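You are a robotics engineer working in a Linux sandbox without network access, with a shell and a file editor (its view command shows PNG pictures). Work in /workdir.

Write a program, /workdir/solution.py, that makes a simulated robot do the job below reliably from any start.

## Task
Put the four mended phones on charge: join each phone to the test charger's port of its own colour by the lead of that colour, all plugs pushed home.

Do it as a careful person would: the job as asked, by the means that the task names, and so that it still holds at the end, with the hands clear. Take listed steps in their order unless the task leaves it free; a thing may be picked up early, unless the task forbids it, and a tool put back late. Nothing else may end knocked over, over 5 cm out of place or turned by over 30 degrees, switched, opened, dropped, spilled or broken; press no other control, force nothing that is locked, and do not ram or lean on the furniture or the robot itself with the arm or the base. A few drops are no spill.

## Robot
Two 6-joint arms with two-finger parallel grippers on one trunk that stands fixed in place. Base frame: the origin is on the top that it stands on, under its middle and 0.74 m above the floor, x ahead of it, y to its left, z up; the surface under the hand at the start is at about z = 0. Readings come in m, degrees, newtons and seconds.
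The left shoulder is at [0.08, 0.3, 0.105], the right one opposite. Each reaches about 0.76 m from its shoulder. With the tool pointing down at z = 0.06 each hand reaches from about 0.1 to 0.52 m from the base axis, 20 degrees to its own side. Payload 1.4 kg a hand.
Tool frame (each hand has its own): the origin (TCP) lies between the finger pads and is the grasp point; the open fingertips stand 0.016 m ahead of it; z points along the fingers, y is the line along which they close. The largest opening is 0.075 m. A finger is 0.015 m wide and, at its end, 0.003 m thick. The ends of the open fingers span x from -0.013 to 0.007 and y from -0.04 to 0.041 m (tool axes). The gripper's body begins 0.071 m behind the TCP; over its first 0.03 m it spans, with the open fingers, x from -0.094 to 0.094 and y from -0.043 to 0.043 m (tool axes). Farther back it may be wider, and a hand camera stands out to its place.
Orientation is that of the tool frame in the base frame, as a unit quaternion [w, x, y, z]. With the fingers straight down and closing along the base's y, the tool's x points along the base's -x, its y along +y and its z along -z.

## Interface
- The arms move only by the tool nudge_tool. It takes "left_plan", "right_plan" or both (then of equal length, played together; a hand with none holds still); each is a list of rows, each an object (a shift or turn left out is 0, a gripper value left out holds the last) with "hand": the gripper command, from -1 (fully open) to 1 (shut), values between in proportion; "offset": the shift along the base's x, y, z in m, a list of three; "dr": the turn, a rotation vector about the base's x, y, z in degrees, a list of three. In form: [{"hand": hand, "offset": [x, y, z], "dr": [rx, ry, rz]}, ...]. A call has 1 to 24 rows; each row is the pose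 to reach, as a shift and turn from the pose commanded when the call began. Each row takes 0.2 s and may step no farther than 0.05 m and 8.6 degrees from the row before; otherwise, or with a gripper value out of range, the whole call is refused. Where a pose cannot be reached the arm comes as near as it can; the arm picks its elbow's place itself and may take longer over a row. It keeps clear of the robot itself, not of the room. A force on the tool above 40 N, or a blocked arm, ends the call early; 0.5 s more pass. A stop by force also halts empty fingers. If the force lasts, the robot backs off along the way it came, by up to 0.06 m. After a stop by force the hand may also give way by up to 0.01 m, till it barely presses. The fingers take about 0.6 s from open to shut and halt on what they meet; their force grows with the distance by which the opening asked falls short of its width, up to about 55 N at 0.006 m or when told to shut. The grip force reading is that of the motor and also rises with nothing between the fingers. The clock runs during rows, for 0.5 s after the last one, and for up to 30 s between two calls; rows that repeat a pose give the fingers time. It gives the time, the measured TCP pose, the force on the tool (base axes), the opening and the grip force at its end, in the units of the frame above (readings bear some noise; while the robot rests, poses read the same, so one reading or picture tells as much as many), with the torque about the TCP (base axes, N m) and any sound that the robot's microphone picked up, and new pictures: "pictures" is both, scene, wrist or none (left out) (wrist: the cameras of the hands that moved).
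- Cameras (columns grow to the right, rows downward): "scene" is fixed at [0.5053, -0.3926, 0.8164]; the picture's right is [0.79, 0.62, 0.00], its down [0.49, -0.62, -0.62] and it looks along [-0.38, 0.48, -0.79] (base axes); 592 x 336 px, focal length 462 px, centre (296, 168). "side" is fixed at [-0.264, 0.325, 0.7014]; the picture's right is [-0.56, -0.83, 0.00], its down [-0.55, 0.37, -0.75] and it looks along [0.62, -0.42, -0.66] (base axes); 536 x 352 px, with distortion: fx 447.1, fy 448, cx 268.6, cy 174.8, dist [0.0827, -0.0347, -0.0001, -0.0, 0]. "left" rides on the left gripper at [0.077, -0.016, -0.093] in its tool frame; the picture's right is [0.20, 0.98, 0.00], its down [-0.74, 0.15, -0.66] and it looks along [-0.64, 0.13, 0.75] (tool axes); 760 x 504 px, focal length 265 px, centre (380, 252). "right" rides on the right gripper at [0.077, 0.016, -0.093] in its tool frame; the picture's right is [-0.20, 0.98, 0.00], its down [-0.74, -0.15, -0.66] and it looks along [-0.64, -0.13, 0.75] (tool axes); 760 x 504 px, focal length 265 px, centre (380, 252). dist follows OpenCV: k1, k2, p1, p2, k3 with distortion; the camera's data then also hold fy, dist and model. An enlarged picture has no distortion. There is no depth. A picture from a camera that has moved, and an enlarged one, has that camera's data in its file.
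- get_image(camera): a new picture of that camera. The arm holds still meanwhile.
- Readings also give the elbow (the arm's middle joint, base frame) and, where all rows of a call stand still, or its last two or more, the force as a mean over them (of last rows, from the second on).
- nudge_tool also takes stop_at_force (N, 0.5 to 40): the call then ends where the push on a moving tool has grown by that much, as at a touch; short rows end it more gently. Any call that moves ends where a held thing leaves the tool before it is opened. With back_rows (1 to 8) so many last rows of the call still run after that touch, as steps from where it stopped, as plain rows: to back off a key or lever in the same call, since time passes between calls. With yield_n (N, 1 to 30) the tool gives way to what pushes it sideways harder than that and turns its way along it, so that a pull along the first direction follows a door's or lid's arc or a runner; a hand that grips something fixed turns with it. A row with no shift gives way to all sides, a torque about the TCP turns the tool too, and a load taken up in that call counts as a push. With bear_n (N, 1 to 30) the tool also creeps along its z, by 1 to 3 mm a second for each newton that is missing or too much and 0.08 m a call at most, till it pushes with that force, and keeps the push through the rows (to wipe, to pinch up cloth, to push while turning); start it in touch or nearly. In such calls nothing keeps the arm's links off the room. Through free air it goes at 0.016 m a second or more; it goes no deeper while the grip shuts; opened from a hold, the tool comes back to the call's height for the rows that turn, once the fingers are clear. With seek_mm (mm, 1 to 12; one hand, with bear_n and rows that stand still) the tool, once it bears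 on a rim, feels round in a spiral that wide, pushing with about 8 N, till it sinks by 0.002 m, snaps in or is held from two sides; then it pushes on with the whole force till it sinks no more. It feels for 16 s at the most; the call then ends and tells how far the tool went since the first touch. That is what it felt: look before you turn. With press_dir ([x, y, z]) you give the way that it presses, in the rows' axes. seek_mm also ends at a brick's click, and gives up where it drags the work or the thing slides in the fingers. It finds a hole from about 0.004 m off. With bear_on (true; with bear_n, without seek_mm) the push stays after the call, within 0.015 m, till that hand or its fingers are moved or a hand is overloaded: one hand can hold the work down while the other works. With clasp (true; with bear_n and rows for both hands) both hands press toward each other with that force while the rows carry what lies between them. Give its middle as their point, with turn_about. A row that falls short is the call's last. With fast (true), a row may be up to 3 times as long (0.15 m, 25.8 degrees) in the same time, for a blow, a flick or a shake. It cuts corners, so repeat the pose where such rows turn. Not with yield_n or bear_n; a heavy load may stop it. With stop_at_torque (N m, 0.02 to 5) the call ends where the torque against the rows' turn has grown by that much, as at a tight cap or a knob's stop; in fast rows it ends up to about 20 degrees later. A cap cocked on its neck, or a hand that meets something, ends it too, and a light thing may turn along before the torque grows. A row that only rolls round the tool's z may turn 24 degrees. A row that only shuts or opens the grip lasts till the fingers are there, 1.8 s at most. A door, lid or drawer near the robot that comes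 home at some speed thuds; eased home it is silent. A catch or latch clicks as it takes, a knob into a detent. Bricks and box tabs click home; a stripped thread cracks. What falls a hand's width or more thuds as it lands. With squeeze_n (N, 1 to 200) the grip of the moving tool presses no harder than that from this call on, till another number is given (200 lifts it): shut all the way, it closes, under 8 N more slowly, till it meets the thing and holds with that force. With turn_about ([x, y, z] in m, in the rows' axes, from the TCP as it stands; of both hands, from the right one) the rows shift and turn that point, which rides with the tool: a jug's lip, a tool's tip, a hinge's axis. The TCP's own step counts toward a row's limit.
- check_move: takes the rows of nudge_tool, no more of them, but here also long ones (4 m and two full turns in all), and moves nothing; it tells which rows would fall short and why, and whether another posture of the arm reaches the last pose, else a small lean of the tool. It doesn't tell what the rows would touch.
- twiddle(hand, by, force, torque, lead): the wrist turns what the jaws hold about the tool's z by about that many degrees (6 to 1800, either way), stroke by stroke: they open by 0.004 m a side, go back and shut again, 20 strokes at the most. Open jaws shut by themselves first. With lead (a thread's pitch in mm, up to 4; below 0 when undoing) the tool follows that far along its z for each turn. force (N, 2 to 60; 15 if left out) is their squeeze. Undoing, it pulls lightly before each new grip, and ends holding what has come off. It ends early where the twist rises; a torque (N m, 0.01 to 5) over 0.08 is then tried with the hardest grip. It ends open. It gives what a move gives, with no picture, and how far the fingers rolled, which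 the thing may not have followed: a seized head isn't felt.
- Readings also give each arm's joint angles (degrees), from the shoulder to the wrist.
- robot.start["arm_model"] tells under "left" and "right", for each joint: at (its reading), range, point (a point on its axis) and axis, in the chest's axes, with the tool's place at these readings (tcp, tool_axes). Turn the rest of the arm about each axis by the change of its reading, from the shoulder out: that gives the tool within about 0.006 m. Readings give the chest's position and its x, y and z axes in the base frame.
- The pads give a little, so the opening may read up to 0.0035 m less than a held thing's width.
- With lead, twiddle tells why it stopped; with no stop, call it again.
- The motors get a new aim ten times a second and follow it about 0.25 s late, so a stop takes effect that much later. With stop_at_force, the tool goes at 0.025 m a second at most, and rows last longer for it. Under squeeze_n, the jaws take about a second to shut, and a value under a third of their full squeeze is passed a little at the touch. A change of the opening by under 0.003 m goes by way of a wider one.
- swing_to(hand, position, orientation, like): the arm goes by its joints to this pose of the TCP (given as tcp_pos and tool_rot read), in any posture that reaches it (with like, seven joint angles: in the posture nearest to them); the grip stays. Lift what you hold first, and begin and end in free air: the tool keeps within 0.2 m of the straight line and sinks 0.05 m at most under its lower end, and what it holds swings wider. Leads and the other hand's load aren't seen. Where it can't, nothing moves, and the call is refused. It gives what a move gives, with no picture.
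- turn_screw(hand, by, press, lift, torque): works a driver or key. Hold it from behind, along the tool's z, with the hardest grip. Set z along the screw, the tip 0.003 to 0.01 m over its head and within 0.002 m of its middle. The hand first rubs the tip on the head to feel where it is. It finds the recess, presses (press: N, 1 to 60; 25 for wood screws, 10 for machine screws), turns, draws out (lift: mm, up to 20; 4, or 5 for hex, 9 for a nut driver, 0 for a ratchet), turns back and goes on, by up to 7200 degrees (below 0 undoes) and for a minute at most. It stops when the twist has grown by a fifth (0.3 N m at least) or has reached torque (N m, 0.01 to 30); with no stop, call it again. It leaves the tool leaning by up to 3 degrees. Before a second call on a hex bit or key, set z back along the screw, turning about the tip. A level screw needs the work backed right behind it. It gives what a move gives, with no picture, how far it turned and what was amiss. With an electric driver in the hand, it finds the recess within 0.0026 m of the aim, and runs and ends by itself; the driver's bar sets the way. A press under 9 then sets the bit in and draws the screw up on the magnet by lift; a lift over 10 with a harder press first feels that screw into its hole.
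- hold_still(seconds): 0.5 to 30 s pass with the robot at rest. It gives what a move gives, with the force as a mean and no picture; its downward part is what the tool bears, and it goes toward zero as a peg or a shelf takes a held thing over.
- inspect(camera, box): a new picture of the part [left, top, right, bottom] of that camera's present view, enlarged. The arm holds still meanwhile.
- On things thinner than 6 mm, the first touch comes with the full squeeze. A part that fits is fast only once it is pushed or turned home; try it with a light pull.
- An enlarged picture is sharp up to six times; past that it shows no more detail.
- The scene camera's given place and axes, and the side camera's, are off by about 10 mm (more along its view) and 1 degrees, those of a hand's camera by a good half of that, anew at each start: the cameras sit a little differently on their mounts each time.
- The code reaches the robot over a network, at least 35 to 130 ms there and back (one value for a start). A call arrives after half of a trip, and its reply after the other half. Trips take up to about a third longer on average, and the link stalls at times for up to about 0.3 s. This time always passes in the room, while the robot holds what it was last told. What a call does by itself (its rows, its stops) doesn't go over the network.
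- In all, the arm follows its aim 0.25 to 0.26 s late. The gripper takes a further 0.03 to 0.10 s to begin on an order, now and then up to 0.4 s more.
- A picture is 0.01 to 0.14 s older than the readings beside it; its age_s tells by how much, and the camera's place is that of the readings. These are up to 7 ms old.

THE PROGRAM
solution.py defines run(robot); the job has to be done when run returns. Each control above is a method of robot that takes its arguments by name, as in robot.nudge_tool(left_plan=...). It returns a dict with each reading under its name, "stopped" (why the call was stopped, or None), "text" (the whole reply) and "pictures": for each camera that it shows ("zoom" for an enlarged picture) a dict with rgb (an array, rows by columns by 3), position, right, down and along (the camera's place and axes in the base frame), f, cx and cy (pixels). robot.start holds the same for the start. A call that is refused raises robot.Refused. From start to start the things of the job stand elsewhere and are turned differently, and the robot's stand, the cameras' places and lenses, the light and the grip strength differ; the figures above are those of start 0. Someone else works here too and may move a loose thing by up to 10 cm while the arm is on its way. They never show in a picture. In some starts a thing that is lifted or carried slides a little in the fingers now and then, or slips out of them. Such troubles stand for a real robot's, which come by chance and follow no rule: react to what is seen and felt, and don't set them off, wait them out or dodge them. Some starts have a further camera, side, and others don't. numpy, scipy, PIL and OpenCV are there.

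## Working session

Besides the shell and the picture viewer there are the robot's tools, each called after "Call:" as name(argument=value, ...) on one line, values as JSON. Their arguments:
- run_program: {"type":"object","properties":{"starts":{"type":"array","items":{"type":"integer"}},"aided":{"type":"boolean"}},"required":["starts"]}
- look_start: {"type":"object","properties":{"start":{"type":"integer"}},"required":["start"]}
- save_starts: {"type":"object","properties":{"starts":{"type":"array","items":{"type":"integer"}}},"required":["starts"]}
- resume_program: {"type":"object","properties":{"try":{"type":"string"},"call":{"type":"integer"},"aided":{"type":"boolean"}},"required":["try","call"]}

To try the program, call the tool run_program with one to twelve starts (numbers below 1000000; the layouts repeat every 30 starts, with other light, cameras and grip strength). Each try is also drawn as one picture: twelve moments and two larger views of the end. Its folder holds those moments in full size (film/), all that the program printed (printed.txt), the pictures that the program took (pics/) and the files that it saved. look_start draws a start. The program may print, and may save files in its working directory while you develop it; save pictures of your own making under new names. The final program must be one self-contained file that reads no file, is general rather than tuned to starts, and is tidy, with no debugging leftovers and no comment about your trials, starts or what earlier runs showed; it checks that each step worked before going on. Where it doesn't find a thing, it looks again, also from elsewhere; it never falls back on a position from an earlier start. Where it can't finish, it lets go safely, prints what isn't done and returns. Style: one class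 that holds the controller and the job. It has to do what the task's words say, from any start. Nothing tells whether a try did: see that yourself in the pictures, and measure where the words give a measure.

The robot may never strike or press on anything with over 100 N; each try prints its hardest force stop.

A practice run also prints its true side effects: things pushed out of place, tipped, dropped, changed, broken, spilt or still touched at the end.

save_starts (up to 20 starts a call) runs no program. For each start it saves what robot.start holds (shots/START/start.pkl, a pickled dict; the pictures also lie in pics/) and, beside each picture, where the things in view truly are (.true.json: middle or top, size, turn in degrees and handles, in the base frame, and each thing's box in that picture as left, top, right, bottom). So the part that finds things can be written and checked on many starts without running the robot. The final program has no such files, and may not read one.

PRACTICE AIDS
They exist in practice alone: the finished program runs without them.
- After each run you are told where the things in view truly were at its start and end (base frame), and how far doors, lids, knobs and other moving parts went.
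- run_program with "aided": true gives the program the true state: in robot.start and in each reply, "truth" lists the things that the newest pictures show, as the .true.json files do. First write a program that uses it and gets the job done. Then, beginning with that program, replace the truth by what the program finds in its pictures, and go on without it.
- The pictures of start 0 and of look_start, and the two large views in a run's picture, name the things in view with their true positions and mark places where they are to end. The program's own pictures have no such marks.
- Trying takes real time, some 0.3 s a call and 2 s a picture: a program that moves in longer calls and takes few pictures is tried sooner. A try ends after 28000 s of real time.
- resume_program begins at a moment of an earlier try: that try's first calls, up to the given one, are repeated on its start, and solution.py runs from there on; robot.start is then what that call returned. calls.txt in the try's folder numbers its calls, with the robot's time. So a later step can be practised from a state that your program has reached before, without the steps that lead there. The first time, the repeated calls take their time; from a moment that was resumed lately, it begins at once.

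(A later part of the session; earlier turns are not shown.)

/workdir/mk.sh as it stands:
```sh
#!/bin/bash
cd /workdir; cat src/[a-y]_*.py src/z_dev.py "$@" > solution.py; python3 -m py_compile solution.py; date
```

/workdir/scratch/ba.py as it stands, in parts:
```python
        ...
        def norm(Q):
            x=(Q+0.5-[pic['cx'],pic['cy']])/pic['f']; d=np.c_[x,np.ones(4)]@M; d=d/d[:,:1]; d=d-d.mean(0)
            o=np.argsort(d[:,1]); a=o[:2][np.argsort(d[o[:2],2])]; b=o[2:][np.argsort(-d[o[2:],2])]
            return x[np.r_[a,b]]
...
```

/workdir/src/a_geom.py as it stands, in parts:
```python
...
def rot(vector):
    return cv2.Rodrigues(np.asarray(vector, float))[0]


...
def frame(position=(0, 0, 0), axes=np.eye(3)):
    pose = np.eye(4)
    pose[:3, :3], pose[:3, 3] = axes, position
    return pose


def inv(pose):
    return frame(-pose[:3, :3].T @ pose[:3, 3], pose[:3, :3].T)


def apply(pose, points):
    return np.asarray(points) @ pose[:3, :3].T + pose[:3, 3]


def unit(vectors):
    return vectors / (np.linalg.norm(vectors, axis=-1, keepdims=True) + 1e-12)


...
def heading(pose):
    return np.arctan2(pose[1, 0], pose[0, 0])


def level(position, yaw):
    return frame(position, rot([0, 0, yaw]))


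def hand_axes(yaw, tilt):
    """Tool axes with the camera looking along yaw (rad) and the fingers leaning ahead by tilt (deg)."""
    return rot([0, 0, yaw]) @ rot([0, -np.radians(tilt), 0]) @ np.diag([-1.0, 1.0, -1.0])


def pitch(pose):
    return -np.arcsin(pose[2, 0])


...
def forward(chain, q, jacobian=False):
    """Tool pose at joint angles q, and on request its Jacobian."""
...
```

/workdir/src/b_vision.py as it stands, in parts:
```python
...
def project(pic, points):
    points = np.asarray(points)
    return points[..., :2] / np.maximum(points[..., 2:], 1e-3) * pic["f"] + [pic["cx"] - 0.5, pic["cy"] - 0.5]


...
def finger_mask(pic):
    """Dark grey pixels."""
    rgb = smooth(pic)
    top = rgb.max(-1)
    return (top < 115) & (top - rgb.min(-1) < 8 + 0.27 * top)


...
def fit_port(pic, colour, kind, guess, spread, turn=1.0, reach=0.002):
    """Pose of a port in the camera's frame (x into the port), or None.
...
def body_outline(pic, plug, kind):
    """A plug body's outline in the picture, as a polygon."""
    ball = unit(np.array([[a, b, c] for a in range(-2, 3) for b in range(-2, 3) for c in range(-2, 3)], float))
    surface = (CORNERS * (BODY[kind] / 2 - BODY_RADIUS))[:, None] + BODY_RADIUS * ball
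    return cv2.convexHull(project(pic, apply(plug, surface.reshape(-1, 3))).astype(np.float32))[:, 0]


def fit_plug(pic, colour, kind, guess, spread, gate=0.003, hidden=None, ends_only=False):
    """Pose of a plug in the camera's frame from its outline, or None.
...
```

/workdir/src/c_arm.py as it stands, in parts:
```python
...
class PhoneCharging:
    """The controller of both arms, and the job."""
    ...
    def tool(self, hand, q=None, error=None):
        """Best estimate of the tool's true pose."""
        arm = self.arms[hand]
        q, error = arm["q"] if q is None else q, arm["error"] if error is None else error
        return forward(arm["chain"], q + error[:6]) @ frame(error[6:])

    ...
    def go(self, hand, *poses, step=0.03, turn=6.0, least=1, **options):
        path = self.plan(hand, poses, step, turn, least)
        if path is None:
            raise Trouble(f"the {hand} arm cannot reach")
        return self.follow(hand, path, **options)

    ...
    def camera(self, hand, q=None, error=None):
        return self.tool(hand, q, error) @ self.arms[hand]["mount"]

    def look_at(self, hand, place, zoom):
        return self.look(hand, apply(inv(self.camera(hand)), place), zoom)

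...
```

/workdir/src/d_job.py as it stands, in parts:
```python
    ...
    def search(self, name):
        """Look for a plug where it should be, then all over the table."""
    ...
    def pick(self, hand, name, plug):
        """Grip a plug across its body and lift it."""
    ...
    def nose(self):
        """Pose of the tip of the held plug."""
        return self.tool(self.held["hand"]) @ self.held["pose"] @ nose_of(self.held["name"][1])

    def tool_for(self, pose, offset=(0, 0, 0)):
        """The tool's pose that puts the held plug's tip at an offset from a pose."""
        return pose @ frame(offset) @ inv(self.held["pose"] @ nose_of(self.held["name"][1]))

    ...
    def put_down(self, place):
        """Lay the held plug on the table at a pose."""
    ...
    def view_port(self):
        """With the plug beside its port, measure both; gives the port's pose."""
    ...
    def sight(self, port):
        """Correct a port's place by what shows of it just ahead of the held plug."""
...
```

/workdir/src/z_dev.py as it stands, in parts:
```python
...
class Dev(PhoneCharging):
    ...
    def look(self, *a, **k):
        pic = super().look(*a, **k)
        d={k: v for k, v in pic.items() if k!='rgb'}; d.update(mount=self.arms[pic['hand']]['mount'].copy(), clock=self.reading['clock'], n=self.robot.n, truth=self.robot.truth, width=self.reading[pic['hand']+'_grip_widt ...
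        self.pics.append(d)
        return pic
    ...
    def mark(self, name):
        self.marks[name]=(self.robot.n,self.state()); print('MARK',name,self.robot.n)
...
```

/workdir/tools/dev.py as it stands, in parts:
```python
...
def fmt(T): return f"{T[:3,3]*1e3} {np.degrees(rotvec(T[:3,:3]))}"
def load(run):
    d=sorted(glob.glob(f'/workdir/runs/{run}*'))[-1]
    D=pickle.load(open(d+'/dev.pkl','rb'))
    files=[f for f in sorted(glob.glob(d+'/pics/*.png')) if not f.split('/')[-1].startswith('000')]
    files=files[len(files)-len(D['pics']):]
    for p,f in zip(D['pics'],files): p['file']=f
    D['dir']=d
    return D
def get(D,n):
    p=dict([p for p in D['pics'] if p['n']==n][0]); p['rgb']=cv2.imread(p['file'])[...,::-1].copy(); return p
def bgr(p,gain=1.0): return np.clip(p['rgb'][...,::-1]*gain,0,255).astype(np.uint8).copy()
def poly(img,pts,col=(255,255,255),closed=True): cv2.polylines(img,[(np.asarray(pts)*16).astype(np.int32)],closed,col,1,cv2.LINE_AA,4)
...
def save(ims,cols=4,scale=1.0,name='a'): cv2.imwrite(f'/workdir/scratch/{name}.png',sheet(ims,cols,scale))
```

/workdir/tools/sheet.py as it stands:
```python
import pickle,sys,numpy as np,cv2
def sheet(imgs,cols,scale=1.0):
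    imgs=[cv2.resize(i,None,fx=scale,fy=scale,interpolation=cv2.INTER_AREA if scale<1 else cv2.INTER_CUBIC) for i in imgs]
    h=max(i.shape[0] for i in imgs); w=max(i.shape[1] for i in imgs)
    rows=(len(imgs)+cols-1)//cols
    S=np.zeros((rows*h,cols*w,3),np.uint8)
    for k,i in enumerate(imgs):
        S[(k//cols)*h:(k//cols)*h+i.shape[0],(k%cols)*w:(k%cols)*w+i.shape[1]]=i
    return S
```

View /workdir/scratch/a.png

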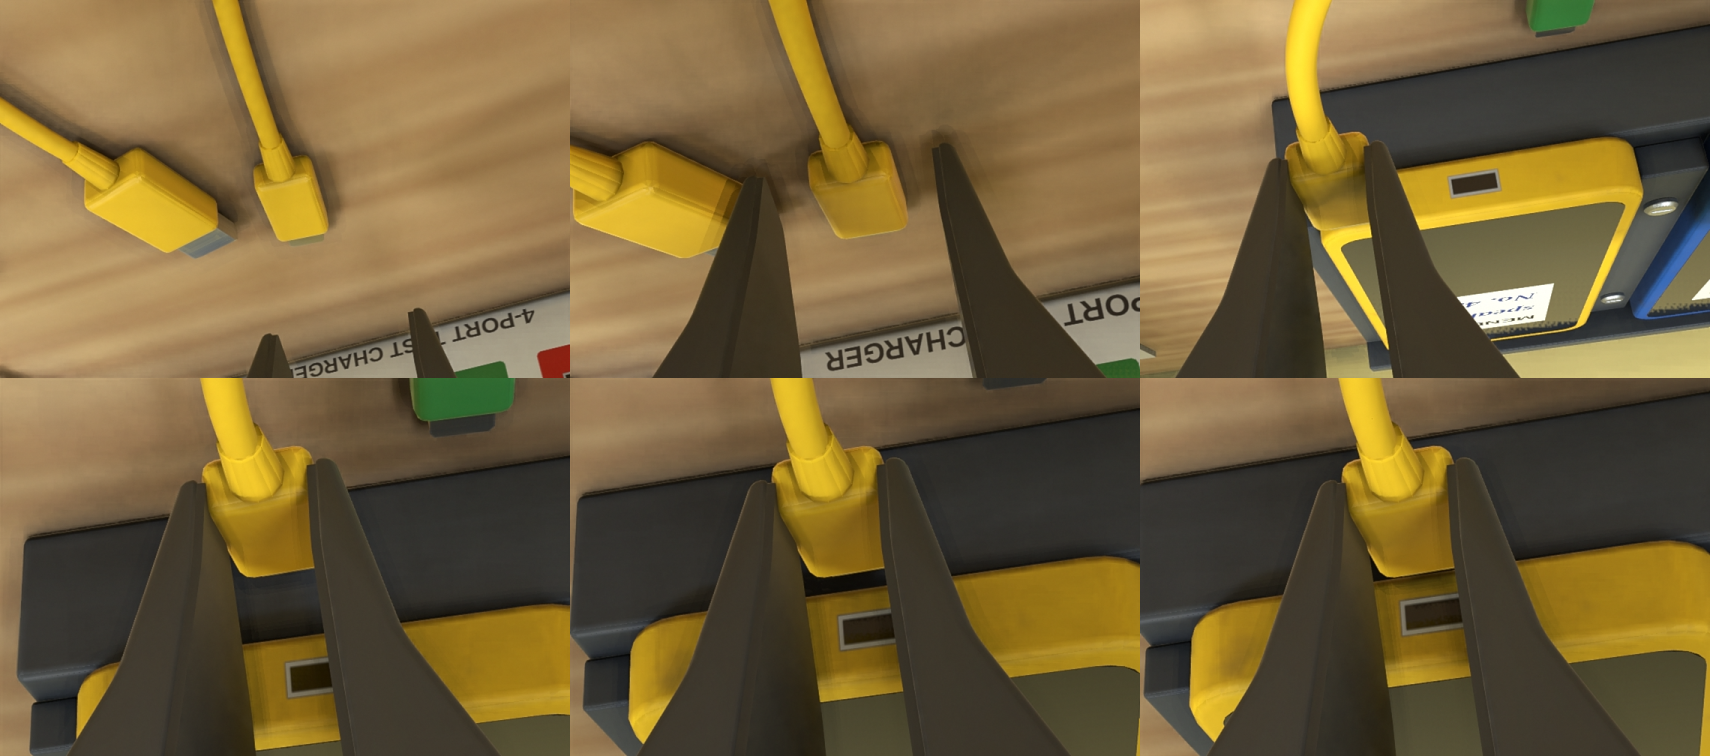

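```bash
cd /workdir; cat > scratch/t5.py <<'E'
exec(open('/workdir/tools/dev.py').read())
D=load('014')
S=D['state']; job=PhoneCharging.__new__(PhoneCharging); job.__dict__.update(S)
for n in (37,39,50,52,56,59,61,63):
    p=get(D,n); T=job.tool(p['hand'],p['q']); R=forward(job.arms[p['hand']]['chain'],p['q'])
    t=p['truth'].get('narrow yellow plug')
    print(n,'tool',fmt(T),'read',R[:3,3]*1e3,'tilt',np.degrees(np.arcsin(T[0,2])),'truth',{k:v for k,v in t.items() if k not in('name','box')} if t else None)
print(S['held'], fmt(S['held']['pose']))
print(p['truth'].keys())
print(p['truth'].get('yellow phone'))
E
python3 scratch/t5.py
```

```text
37 tool [288.61 132.47  56.82] [ 35.39 150.01  -8.81] read [280.54 144.43  51.97] tilt 23.288827304778632 truth {'centre': [0.287, 0.134, 0.004], 'size': [0.012, 0.007, 0.038], 'yaw': -120.0, 'tilt': 90, 'foot_top_z': [0.0, 0.007]}
39 tool [288.65 132.42  17.93] [ 41.76 149.38  -9.62] read [280.38 144.8   13.59] tilt 21.610758724062052 truth {'centre': [0.287, 0.134, 0.004], 'size': [0.012, 0.007, 0.038], 'yaw': -120.0, 'tilt': 90, 'foot_top_z': [0.0, 0.007]}
50 tool [299.14  64.68  58.42] [ 12.44 153.89  -0.33] read [298.21  51.11  55.03] tilt 25.497823937957953 truth {'centre': [0.296, 0.058, 0.004], 'size': [0.012, 0.007, 0.038], 'yaw': -100.0, 'tilt': 90, 'foot_top_z': [0.0, 0.007]}
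52 tool [298.31  57.67  22.37] [ 14.68 154.35  -2.94] read [297.03  43.94  19.47] tilt 24.58280821386368 truth {'centre': [0.296, 0.058, 0.004], 'size': [0.012, 0.007, 0.038], 'yaw': -100.0, 'tilt': 90, 'foot_top_z': [0.0, 0.007]}
56 tool [ 333.68 -175.51   61.79] [  0.49 153.7    0.74] read [ 320.09 -186.74   56.17] tilt 26.301587218863148 truth {'centre': [0.327, -0.178, 0.049], 'size': [0.012, 0.007, 0.038], 'yaw': -90.0, 'tilt': 92, 'foot_top_z': [0.044, 0.053]}
59 tool [ 368.28 -153.33   36.79] [  0.48 165.36  -0.43] read [ 354.98 -165.25   34.64] tilt 14.635778017164254 truth {'centre': [0.36, -0.157, 0.021], 'size': [0.012, 0.007, 0.038], 'yaw': -90.0, 'tilt': 81, 'foot_top_z': [0.014, 0.028]}
61 tool [ 372.29 -153.01   41.35] [  0.41 164.72  -0.44] read [ 359.02 -164.99   39.02] tilt 15.278950125536063 truth {'centre': [0.364, -0.156, 0.026], 'size': [0.012, 0.007, 0.038], 'yaw': -90.0, 'tilt': 81, 'foot_top_z': [0.019, 0.032]}
63 tool [ 373.86 -151.82   42.39] [  0.29 164.66  -0.02] read [ 360.64 -163.85   40.02] tilt 15.336674798806312 truth {'centre': [0.366, -0.156, 0.027], 'size': [0.012, 0.007, 0.038], 'yaw': -90.0, 'tilt': 81, 'foot_top_z': [0.021, 0.033]}
{'hand': 'right', 'name': ('yellow', 'narrow'), 'pose': array([[-0.96,  0.  , -0.27, -0.  ],
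       [ 0.  ,  1.  ,  0.  ,  0.  ],
       [ 0.27,  0.  , -0.96,  0.02],
       [ 0.  ,  0.  ,  0.  ,  1.  ]])} [-2.96  0.02 18.9 ] [  -0.01 -164.57   -0.01]
dict_keys(['green lead', 'wide green plug', 'narrow green plug', 'red lead', 'wide red plug', 'narrow red plug', 'blue lead', 'wide blue plug', 'narrow blue plug', 'yellow lead', 'wide yellow plug', 'narrow yellow plug', 'yellow phone', 'blue phone', 'green phone', 'large camera'])
{'name': 'yellow phone', 'centre': [0.459, -0.155, 0.031], 'size': [0.072, 0.148, 0.014], 'yaw': -90.0, 'tilt': 0, 'foot_top_z': [0.024, 0.038]}
```

```bash
cd /workdir; cat > scratch/t6.py <<'E'
exec(open('/workdir/tools/dev.py').read())
Y={('green','narrow'):215,('red','narrow'):127,('red','wide'):54,('green','wide'):18,('yellow','wide'):-18,('blue','wide'):-54,('blue','narrow'):-127,('yellow','narrow'):-215}
import collections
for run in ('009_start0','009_start1','014'):
    try: D=load(run)
    except Exception as e: print(run,e); continue
    S=D['state']; G=collections.defaultdict(dict)
    for hand,q,name,pose in S['sightings']: G[hand,q.round(4).tobytes()][name]=pose
    print(run)
    for k,g in G.items():
        if len(g)<3: continue
        # PnP with line constraint: find depths from the bearings
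        names=sorted(g,key=lambda n:-Y[n]); dirs=np.array([unit(g[n][:3,3]) for n in names]); y=np.array([Y[n] for n in names])*1e-3
        def f(x): 
            P=x[:3]+y[:,None]*unit(x[3:]); return np.r_[(unit(P)-dirs).ravel(),np.linalg.norm(x[3:])-1]
        a=g[names[0]]; x0=np.r_[a[:3,3]-y[0]*a[:3,1],a[:3,1]]
        r=least_squares(f,x0); P=r.x[:3]+y[:,None]*unit(r.x[3:])
        print(k[0],'res',np.abs(r.fun).max().round(4),' '.join(f"{n[0][0]}{n[1][0]}:{np.linalg.norm(p)*1e3:.0f}:{(np.linalg.norm(g[n][:3,3])/np.linalg.norm(p)-1)*100:+.1f}%" for n,p in zip(names,P)))
E
python3 scratch/t6.py
```

```text
009_start0
left res 0.0 rw:195:-0.3% gw:202:-0.8% yw:215:-1.1%
left res 0.0001 rn:309:-2.3% rw:253:-0.7% gw:229:-0.9% yw:209:-0.6% bw:193:-1.3%
left res 0.0 gw:249:-2.7% yw:273:-4.8% bw:299:-4.8% bn:358:-11.1%
right res 0.0001 bw:189:-2.2% bn:223:-5.1% yn:284:-10.0%
right res 0.0 rw:186:+0.6% gw:180:+0.0% yw:181:-0.5% bw:189:-2.1%
right res 0.0001 gw:367:-7.1% yw:337:-7.1% bw:308:-6.5% bn:254:-6.1% yn:205:-2.5%
009_start1
left res 0.0001 rn:225:-0.1% rw:237:-1.1% gw:250:-1.7%
left res 0.0001 gw:233:-1.1% yw:221:-0.4% bw:216:-0.9% bn:223:-1.4%
left res 0.0 gn:357:-8.7% rw:248:-0.7% gw:232:-1.0%
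left res 0.0001 gw:309:-3.6% yw:334:-7.8% bw:361:-8.9% bn:420:-15.0% yn:496:-21.4%
right res 0.0001 gw:286:-1.0% yw:267:-1.2% bw:252:-0.7% bn:234:-0.8%
right res 0.0 yw:240:-2.3% bw:254:-3.3% yn:355:-11.7%
right res 0.0001 rn:239:+0.0% rw:228:-0.2% gw:232:-1.2% yw:240:-2.3%
right res 0.0002 gn:517:-9.3% rn:440:-7.4% gw:352:-3.4% yw:326:-5.0% bn:261:-4.2%
014
left res 0.0 rw:193:-0.3% gw:200:-0.8% yw:214:-1.1%
left res 0.0001 rn:308:-2.9% rw:253:-1.0% gw:229:-0.9% yw:209:-0.4% bw:194:-1.3%
left res 0.0 gw:248:-2.8% yw:272:-5.0% bw:299:-4.6% bn:358:-10.7%
right res 0.0001 bw:192:-2.2% bn:226:-4.8% yn:286:-9.9%
right res 0.0 rw:189:+0.5% gw:183:+0.0% yw:184:-0.6% bw:192:-2.1%
right res 0.0001 gw:367:-6.8% yw:336:-6.8% bw:307:-6.3% bn:253:-5.7%
```

```bash
cd /workdir; cat > scratch/t5.py <<'E'
exec(open('/workdir/tools/dev.py').read())
D=load('014')
S=D['state']; job=PhoneCharging.__new__(PhoneCharging); job.__dict__.update(S)
name=('yellow','narrow')
p=get(D,52); guess=inv(p['pose'])@level([0.308,0.0562,0.0055],np.radians(-11))
f=fit_plug(p,*name,guess,np.array([.005]*3+[6,6,8]),hidden=finger_mask(p)); print('table',fmt(f['pose']),np.linalg.norm(f['pose'][:3,3]))
held=inv(job.tool('right',p['q']))@p['pose']@f['pose']; print(fmt(held))
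held=frame(held[:3,3]*[1,0,1],rot([0,np.arctan2(held[0,2],held[0,0]),0]))
inhand=inv(p['mount'])@held; print('inhand',fmt(inhand))
i0=bgr(p); poly(i0,body_outline(p,f['pose'],'narrow'))
p=get(D,56); port=inv(p['pose'])@S['ports'][name]@frame([.0098,-.003,-.0068])
for turn in (1,10):
    g=fit_port(p,*name,port,0.02,turn=turn,reach=0.001); print('port',fmt(g['pose']),np.linalg.norm(g['pose'][:3,3]), fmt(inv(port)@g['pose']))
P=g['pose']; P=frame(P[:3,3],port[:3,:3])
true=P@frame([.3285-.385,-.178+.155,.049-.031],rot([0,np.radians(-2),0])); print('true plug',fmt(true),np.linalg.norm(true[:3,3]), 'rel',fmt(inv(inhand)@true))
i1=bgr(p); poly(i1,body_outline(p,true,'narrow'),(255,0,0)); poly(i1,body_outline(p,inhand,'narrow'))
poly(i1,project(p,apply(P,[[0,-.036,-.007],[0,.036,-.007],[0,.036,.007],[0,-.036,.007]])))
poly(i1,project(p,apply(P,[[0,-.036,.007],[0,.036,.007],[.148,.036,.007],[.148,-.036,.007]])))
p=get(D,59); i2=bgr(p); poly(i2,body_outline(p,inhand,'narrow'))
save([i0,i1,i2],3,0.9)
E
python3 scratch/t5.py
```

```text
table [  1.53  -3.05 134.97] [-95.92 -74.82 -55.67] 0.13501771595976064
[-1.77  0.35 19.51] [   0.03 -154.03   -1.11]
inhand [  1.19  -3.   135.02] [-95.43 -74.85 -54.93]
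port [ 31.6   -4.11 194.31] [-95.17 -74.69 -55.77] 0.1969085566716293 [ 0.34 -0.   -0.12] [ 0.27  0.21 -0.11]
port [ 31.64  -4.11 194.52] [-94.88 -74.18 -55.81] 0.1971147435233924 [ 0.53  0.   -0.2 ] [0.42 0.66 0.17]
true plug [  0.89  -5.04 138.85] [-96.93 -75.96 -54.33] 0.13894332381023836 rel [ 2.65 -0.49 -3.41] [-0.61 -1.67 -0.19]
```

View /workdir/scratch/a.png

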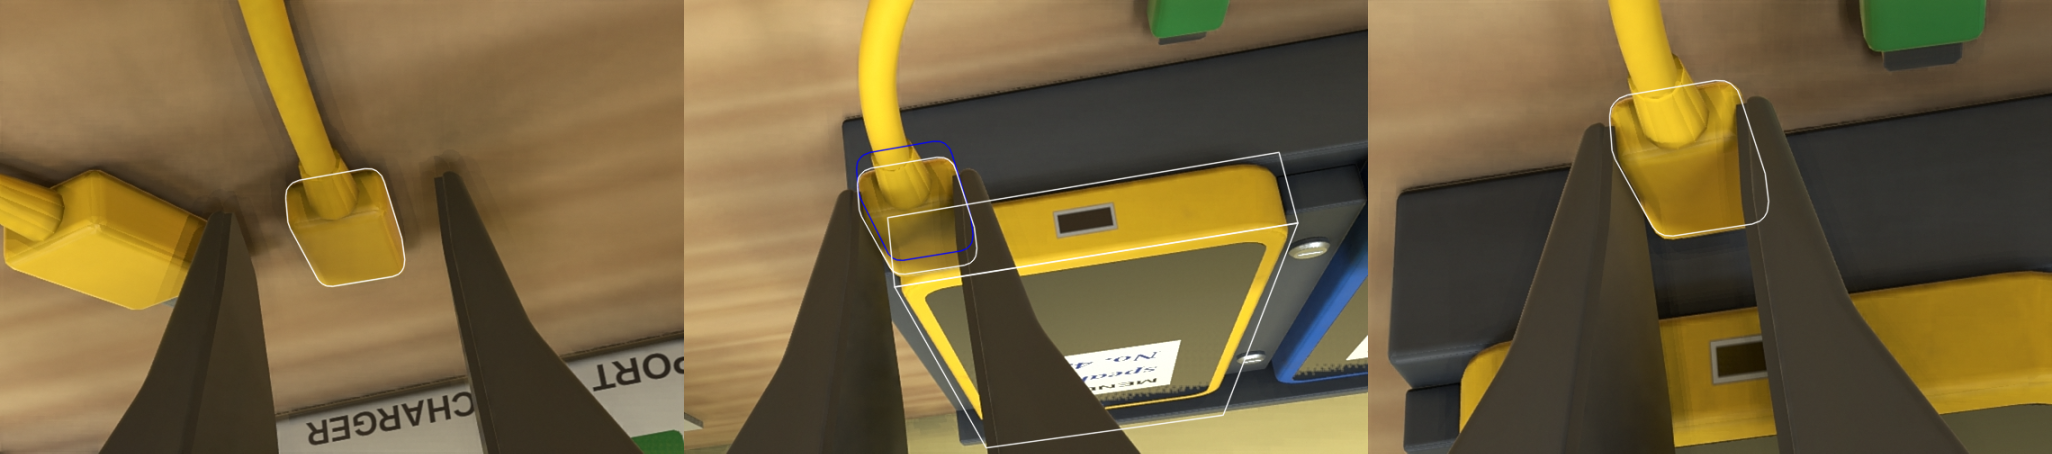

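```bash
cd /workdir; cat >> scratch/t5.py <<'E'
for n in (52,56,59,61,63):
    p=get(D,n); T=job.tool('right',p['q'])@held; t=p['truth']['narrow yellow plug']; R=forward(job.arms['right']['chain'],p['q'])@held
    c=apply(T,[-.0015,0,0]); print(n,'model-true',(c-t['centre'])*1e3,'read-true',(apply(R,[-.0015,0,0])-t['centre'])*1e3,'pitch up',-np.degrees(pitch(T)),t['tilt']-90,'yaw',np.degrees(heading(T)),t['yaw']+90, np.degrees(p['q']))
E
python3 scratch/t5.py | tail -5
```

```text
52 model-true [10.54 -1.83  1.46] read-true [  8.98 -16.48  -1.46] pitch up -0.9516238264854573 0 yaw -10.813708767525416 -10.0 [ 59.6   32.77  85.83  55.37 114.14  69.19]
56 model-true [15.41  2.63 -3.92] read-true [ 1.25 -9.29 -9.83] pitch up 0.33235991633958184 2 yaw -0.228032901779878 0.0 [ 26.96  -6.17 126.69  38.22 102.3   25.34]
59 model-true [13.46  3.56 -2.35] read-true [-0.48 -8.97 -4.65] pitch up -11.32925659361178 -9 yaw -0.41402620895861825 0.0 [ 25.    13.35 109.54  46.53  97.29  25.05]
61 model-true [13.66  2.87 -2.72] read-true [-0.23 -9.71 -5.22] pitch up -10.686255877981433 -9 yaw -0.37032153545209445 0.0 [ 24.9   13.32 108.55  46.95  97.55  24.84]
63 model-true [13.26  4.16 -2.68] read-true [-0.6  -8.47 -5.22] pitch up -10.6303195243467 -9 yaw -0.1985626045446007 0.0 [ 24.85  13.5  108.09  47.05  97.29  24.72]
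```

```bash
cd /workdir; cat > scratch/e6.py <<'E'
RESUME=('014_start0','yellow narrow')
def truth(job,name):
    t=job.robot.truth.get(f'{name[1]} {name[0]} plug'); return t and (t['centre'],t['yaw'],t['tilt'])
def experiment(job):
    name=('yellow','narrow'); kind='narrow'
    plug=job.search(name); job.pick('left',name,plug); job.put_down(level([0.31,0.05,0.0035],0))
    job.mark('handed')
    plug=job.search(name); job.pick('right',name,plug); job.mark('picked')
    job.track_held=lambda pic: inv(job.arms[pic['hand']]['mount'])@job.held['pose']
    port=job.view_port(); del job.track_held
    job.go('right',job.tool_for(port,[-0.018,0,0.008]),job.tool_for(port,[-0.012,0,0.004]),step=0.003)
    port,_=job.sight(port); print(truth(job,name))
    job.go('left',frame([0.30,0.10,0.10],hand_axes(np.radians(-35),25)),frame([0.315,0.02,0.05],hand_axes(np.radians(-65),35)))
    job.look('left'); job.look_at('left',port[:3,3],6)
    job.ports[name]=port; job.mark('watch')
E
./mk.sh scratch/e6.py
```

```text
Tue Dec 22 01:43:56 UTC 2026
```

Call:
resume_program(try="014_start0", call=33, aided=true)

```text
start 0: the program ran to its end; ended at 105 s after 28 calls; force stops 0; side effects: ch lead yellow c is still touched; picture: runs/015_start0/film.png
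truly, at the start (base frame, m): green lead middle [0.271, -0.092, 0.002]; wide green plug middle [0.36, -0.061, 0.004], turned -93.0 degrees; narrow green plug middle [0.356, -0.133, 0.004], turned -93.0 degrees; red lead middle [0.219, 0.275, 0.002]; wide red plug middle [0.277, 0.201, 0.004], turned -119.0 degrees; narrow red plug middle [0.312, 0.264, 0.004], turned -119.0 degrees; blue lead middle [0.177, -0.024, 0.003]; wide blue plug middle [0.271, -0.019, 0.004], turned -110.0 degrees; narrow blue plug middle [0.248, -0.085, 0.004], turned -109.0 degrees; yellow lead middle [0.194, 0.145, 0.002]; wide yellow plug middle [0.252, 0.071, 0.004], turned -120.0 degrees; narrow yellow plug middle [0.287, 0.134, 0.004], turned -120.0 degrees; green phone middle [0.459, 0.275, 0.031], turned -90.0 degrees; large camera middle [0.365, -0.309, 0.016], turned -86.0 degrees; logic board middle [0.365, -0.365, 0.015], turned -86.0 degrees; red phone middle [0.459, 0.187, 0.031], turned -90.0 degrees
truly, at the end (base frame, m): green lead middle [0.271, -0.092, 0.002]; wide green plug middle [0.36, -0.061, 0.004], turned -93.0 degrees; narrow green plug middle [0.356, -0.133, 0.004], turned -93.0 degrees; red lead middle [0.219, 0.275, 0.002]; wide red plug middle [0.277, 0.201, 0.004], turned -119.0 degrees; narrow red plug middle [0.312, 0.264, 0.004], turned -119.0 degrees; blue lead middle [0.18, -0.03, 0.003]; wide blue plug middle [0.274, -0.038, 0.004], turned -114.0 degrees; narrow blue plug middle [0.248, -0.084, 0.004], turned -105.0 degrees; yellow lead middle [0.249, -0.105, 0.027]; wide yellow plug middle [0.283, -0.005, 0.008], turned 137.0 degrees; narrow yellow plug middle [0.353, -0.158, 0.027], turned -90.0 degrees; yellow phone middle [0.459, -0.155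, 0.031], turned -90.0 degrees; blue phone middle [0.459, -0.067, 0.031], turned -90.0 degrees; large camera middle [0.365, -0.309, 0.016], turned -86.0 degrees; small camera middle [0.289, -0.309, 0.016], turned -90.0 degrees
[53|35]    sees ('red', 'wide') 0.93 0.0 [284.68 195.67   4.05] [  0.   0. -27.]
[53|35]    sees ('red', 'narrow') 0.87 0.0 [319.23 255.91   4.26] [  0.   0. -27.]
[53|35]    sees ('green', 'wide') 0.91 0.0 [363.53 -63.34   4.3 ] [0. 0. 0.]
[53|35]    sees ('green', 'narrow') 0.9 0.0 [ 359.04 -132.99    4.48] [0. 0. 0.]
[53|35]    sees ('yellow', 'wide') 0.92 0.0 [258.67  67.02   4.21] [  0.   0. -27.]
[53|35]    sees ('yellow', 'narrow') 0.92 0.0 [295.01 128.41   4.56] [  0.   0. -27.]
[53|35]    sees ('blue', 'wide') 0.89 0.0 [276.4  -22.76   3.92] [  0.   0. -18.]
[57|37]   close narrow 0.94 (np.float64(0.68), '[298.52 126.27   4.24] [ -1.38  -0.82 -31.17]', np.float64(0.0))
[60|39]   close narrow 0.9 (np.float64(0.85), '[298.75 126.52   2.77] [ -1.24   0.36 -30.61]', np.float64(0.01))
[60|39]   down [-1.88 -0.62 -0.22] [ 1.92 -0.56 -0.63] [ 0.39 -0.4   0.77]
[62|40]   width 0.0113
[68|42]   width 0.0112
MARK handed 45
[76|47]    sees ('red', 'wide') 0.92 0.0 [285.33 197.08   3.4 ] [  0.   0. -27.]
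[76|47]    sees ('red', 'narrow') 0.69 0.0 [313.98 260.7    3.03] [ -0.   0. 153.]
[76|47]    sees ('green', 'narrow') 0.93 0.0 [ 361.04 -133.1     4.54] [0. 0. 0.]
[76|47]    sees ('green', 'wide') 0.9 0.0 [365.23 -62.65   4.08] [0. 0. 0.]
[76|47]    sees ('yellow', 'narrow') 0.92 0.0 [306.06  53.6    4.53] [ 0. -0. -9.]
[76|47]    sees ('yellow', 'wide') 0.92 0.0 [292.32   4.42   4.14] [ 0. -0. -9.]
[76|47]    sees ('blue', 'wide') 0.87 0.0 [277.86 -21.55   3.86] [  0.  -0. -18.]
[84|50]   close narrow 0.94 (np.float64(0.91), '[307.51  54.96   6.42] [ -0.57   0.4  -11.92]', np.float64(0.0))
[88|52]   close narrow 0.89 (np.float64(0.86), '[309.46  54.87   5.27] [ -0.75   1.   -12.28]', np.float64(0.0))
[88|52]   down [-1.52 -1.7   0.89] [ 1.24 -1.81 -1.51] [-0.43 -0.74 -0.28]
[90|53]   width 0.0114
MARK picked 54
[96|55]   width 0.0114
[96|56]   port 31 (np.float64(1.0), '[ 9.67 -2.97 -6.93] [ 0.24  0.09 -0.16]')
[101|58]   sight 15 [-16.24  -3.01  -3.17] [-0.37  0.79  0.08]
([0.353, -0.158, 0.026], -90.0, 91)
MARK watch 61
```

```bash
cd /workdir; ls runs/015_start0/pics | tail; cat > scratch/t5.py <<'E'
exec(open('/workdir/tools/dev.py').read())
D=load('015')
save([bgr(get(D,n)) for n in (56,58,60,61)],2,1.0)
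E
python3 scratch/t5.py
```

```text
065_zoom.json
065_zoom.png
071_zoom.json
071_zoom.png
073_zoom.json
073_zoom.png
076_left.json
076_left.png
077_zoom.json
077_zoom.png
```

View /workdir/scratch/a.png

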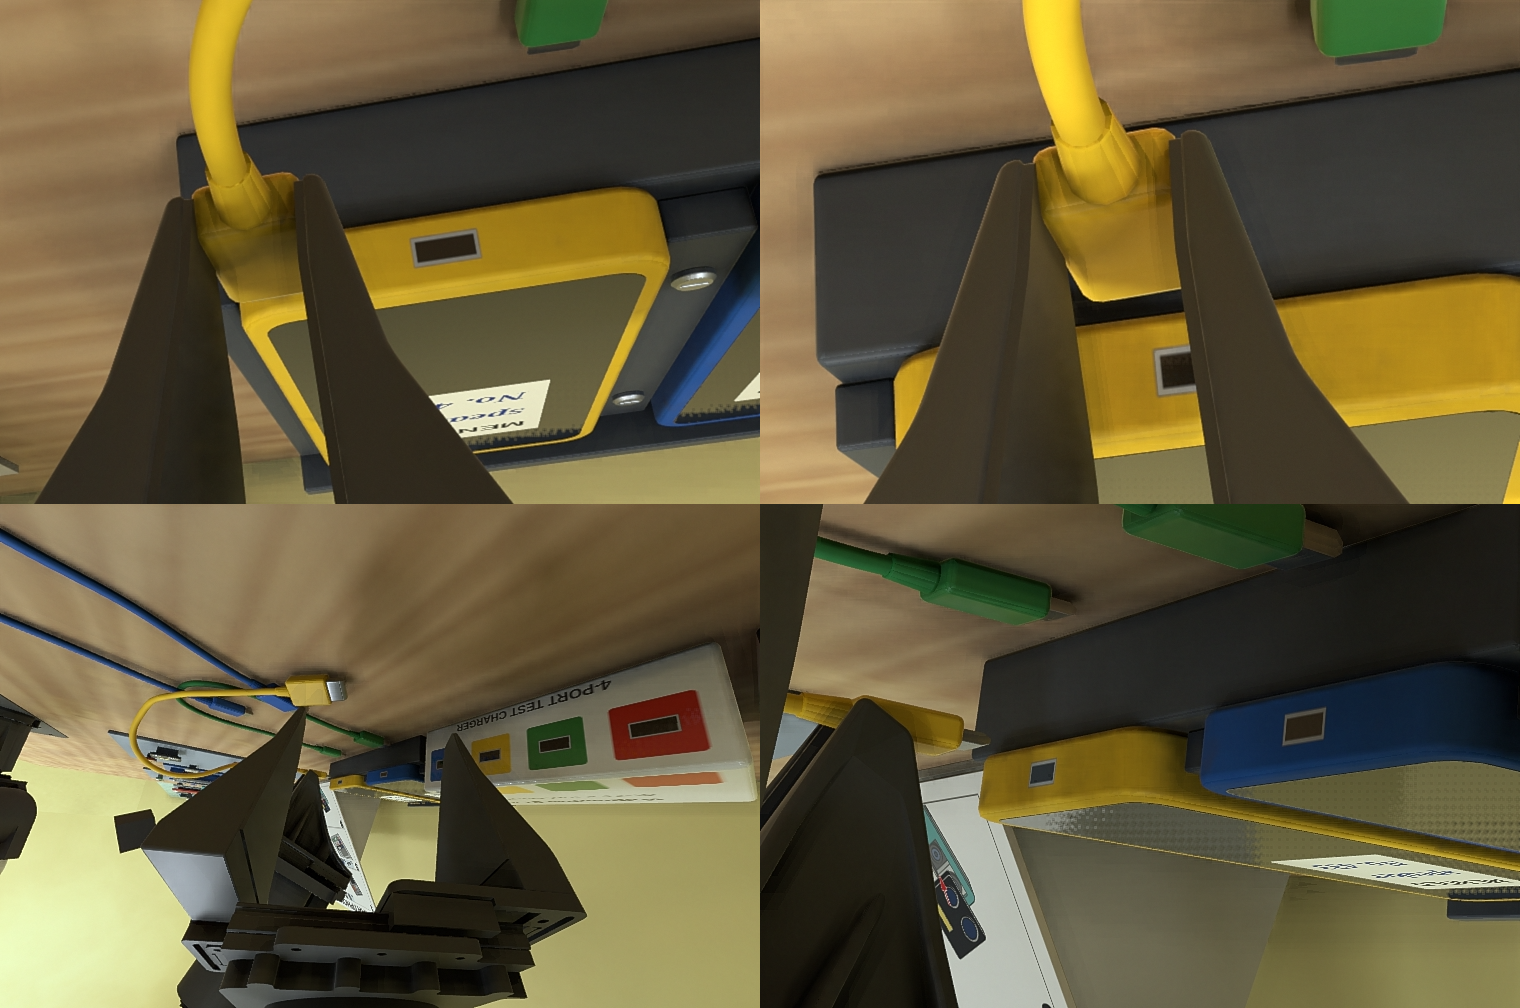

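```bash
cd /workdir; cat > scratch/t5.py <<'E'
exec(open('/workdir/tools/dev.py').read())
D=load('015')
S=D['state']; job=PhoneCharging.__new__(PhoneCharging); job.__dict__.update(S)
held=S['held']['pose']; print(fmt(S['ports']['yellow','narrow']))
for n in (52,56,58):
    p=get(D,n); T=job.tool('right',p['q'])@held; t=p['truth']['narrow yellow plug']
    c=apply(T,[-.0015,0,0]); print(n,c*1e3,'model-true',(c-t['centre'])*1e3,'pitch up',-np.degrees(pitch(T)),t['tilt']-90,'yaw',np.degrees(heading(T)),t['yaw']+90, np.degrees(p['q']))
print(np.degrees(S['arms']['right']['edges']), np.degrees(S['arms']['right']['aim']-S['arms']['right']['q']))
print(np.degrees(S['arms']['left']['edges']))
E
python3 scratch/t5.py
```

```text
[ 402.6  -151.77   25.23] [-0.   -0.   -0.43]
52 [307.98  53.75   5.02] model-true [ 9.98 -3.25  1.02] pitch up -0.8852674058058132 0 yaw -11.7940538894032 -12.0 [ 59.32  32.68  86.2   55.37 114.07  69.97]
56 [ 341.53 -175.64   43.76] model-true [15.53  2.36 -3.24] pitch up 0.14624972136677147 2 yaw -0.1300099161247896 0.0 [ 27.01  -6.02 126.9   38.28 102.22  25.33]
58 [ 367.62 -154.3    22.64] model-true [14.62  3.7  -3.36] pitch up -0.7294881374120574 1 yaw -0.2776206611646363 0.0 [ 28.4    3.88 121.89  34.83 103.04  26.67]
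[[-0.33 -0.85 -0.76 -0.85 -0.61 -0.8 ]
 [ 0.31  1.06  1.11  0.47  0.99  0.9 ]] [-0.39  0.9  -1.21 -0.67 -0.6  -0.81]
[[-0.28 -0.66 -1.55 -0.93 -0.8  -0.76]
 [ 0.46  1.    0.86  0.7   0.63  0.65]]
```

```bash
cd /workdir; cat > scratch/e6.py <<'E'
RESUME=('015_start0','watch')
def truth(job,name):
    t=job.robot.truth.get(f'{name[1]} {name[0]} plug'); return t and (t['centre'],t['yaw'],t['tilt'])
def experiment(job):
    name=('yellow','narrow'); kind='narrow'; port=job.ports[name]
    s=unit(port[:3,3]-job.camera('right')[:3,3]); port=frame(-s*0.0032/s[0])@port
    def obs(w):
        job.look_at('left',job.ports[name][:3,3],6); print(w,job.robot.n,truth(job,name),fmt(inv(port)@job.nose()))
    for k,x in enumerate((-0.008,-0.005,-0.003,-0.002)):
        job.go('right',job.tool_for(port,[x,0,0.002]),step=0.0015,least=3); port,_=job.sight(port); print(truth(job,name))
    obs('before'); job.ports[name]=port; job.mark('lined')
    job.go('right',job.tool_for(port,[0.004,0,0.002]),step=0.001,learn=False); obs('touch'); job.sight(port)
    for z in (0.001,0,-0.001,-0.002,-0.003,-0.004):
        job.go('right',job.tool_for(port,[0.004,0,z]),step=0.001,learn=False); obs(z)
    job.sight(port)
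E
./mk.sh scratch/e6.py
```

```text
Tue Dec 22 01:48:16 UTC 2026
```

Call:
resume_program(try="015_start0", call=61, aided=true)

```text
start 0: the program ran to its end; ended at 129 s after 25 calls; force stops 0; side effects: ch lead yellow c is still touched; picture: runs/016_start0/film.png
truly, at the start (base frame, m): green lead middle [0.271, -0.092, 0.002]; wide green plug middle [0.36, -0.061, 0.004], turned -93.0 degrees; narrow green plug middle [0.356, -0.133, 0.004], turned -93.0 degrees; red lead middle [0.219, 0.275, 0.002]; wide red plug middle [0.277, 0.201, 0.004], turned -119.0 degrees; narrow red plug middle [0.312, 0.264, 0.004], turned -119.0 degrees; blue lead middle [0.177, -0.024, 0.003]; wide blue plug middle [0.271, -0.019, 0.004], turned -110.0 degrees; narrow blue plug middle [0.248, -0.085, 0.004], turned -109.0 degrees; yellow lead middle [0.194, 0.145, 0.002]; wide yellow plug middle [0.252, 0.071, 0.004], turned -120.0 degrees; narrow yellow plug middle [0.287, 0.134, 0.004], turned -120.0 degrees; green phone middle [0.459, 0.275, 0.031], turned -90.0 degrees; large camera middle [0.365, -0.309, 0.016], turned -86.0 degrees; logic board middle [0.365, -0.365, 0.015], turned -86.0 degrees; red phone middle [0.459, 0.187, 0.031], turned -90.0 degrees
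truly, at the end (base frame, m): green lead middle [0.271, -0.092, 0.002]; wide green plug middle [0.36, -0.061, 0.004], turned -93.0 degrees; narrow green plug middle [0.356, -0.133, 0.004], turned -93.0 degrees; red lead middle [0.219, 0.275, 0.002]; wide red plug middle [0.277, 0.201, 0.004], turned -119.0 degrees; narrow red plug middle [0.312, 0.264, 0.004], turned -119.0 degrees; blue lead middle [0.179, -0.028, 0.003]; wide blue plug middle [0.274, -0.027, 0.004], turned -110.0 degrees; narrow blue plug middle [0.248, -0.085, 0.004], turned -106.0 degrees; yellow lead middle [0.259, -0.099, 0.026]; wide yellow plug middle [0.282, 0.01, 0.008], turned 144.0 degrees; narrow yellow plug middle [0.367, -0.155, 0.03], turned -89.0 degrees; yellow phone middle [0.459, -0.155, 0.031], turned -90.0 degrees; blue phone middle [0.459, -0.067, 0.031], turned -90.0 degrees; large camera middle [0.365, -0.309, 0.016], turned -86.0 degrees; small camera middle [0.289, -0.309, 0.016], turned -90.0 degrees
[107|63]   sight 16 [-9.54 -2.62 -1.13] [-0.32  0.33 -0.27]
([0.357, -0.157, 0.031], -90.0, 91)
[109|65]   sight 9 [-5.69  0.39  0.72] [ 0.05  0.28 -0.07]
([0.36, -0.154, 0.033], -90.0, 91)
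[111|67]   sight 8 [-4.18 -1.09 -0.01] [-0.16  0.19  0.  ]
([0.361, -0.156, 0.032], -90.0, 91)
[113|69]   sight None [-2.55  0.61  0.98] [0.07 0.16 0.12]
([0.363, -0.154, 0.034], -90.0, 91)
before 70 ([0.363, -0.154, 0.034], -90.0, 91) [-2.55  0.61  0.98] [0.07 0.16 0.12]
MARK lined 70
touch 72 ([0.366, -0.155, 0.033], -90.0, 91) [0.66 0.1  0.84] [-0.1   0.31  0.13]
[116|73]   sight None [0.66 0.1  0.84] [-0.1   0.31  0.13]
0.001 75 ([0.366, -0.155, 0.033], -89.0, 91) [1.04 0.08 0.47] [-0.37  0.5   0.2 ]
0 77 ([0.365, -0.155, 0.031], -89.0, 91) [-0.41 -0.38 -2.15] [-0.37  0.78  0.32]
-0.001 79 ([0.366, -0.155, 0.031], -89.0, 91) [ 0.61 -0.06 -2.01] [-0.26  0.62  0.06]
-0.002 81 ([0.366, -0.155, 0.031], -89.0, 91) [ 1.09 -0.28 -2.42] [-0.42  0.5   0.43]
-0.003 83 ([0.367, -0.155, 0.03], -89.0, 91) [ 1.07 -0.04 -2.52] [-0.23  0.51  0.09]
-0.004 85 ([0.367, -0.155, 0.03], -89.0, 91) [ 1.56 -0.18 -2.57] [-0.42  0.4   0.41]
[129|86]   sight 10 [ 1.56 -0.02 -2.4 ] [-0.42  0.4   0.41]
```

```bash
cd /workdir; cat > scratch/t5.py <<'E'
exec(open('/workdir/tools/dev.py').read())
D=load('016')
save([cv2.resize(bgr(get(D,n),1.6)[170:330,150:390][::-1,::-1],None,fx=2,fy=2,interpolation=cv2.INTER_CUBIC) for n in (70,72,75,77,79,81,83,85)]+[bgr(get(D,n))[60:380,140:620] for n in (63,65,67,69,73,86)],4,1.0)
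E
python3 scratch/t5.py
```

```text
(no output)
```

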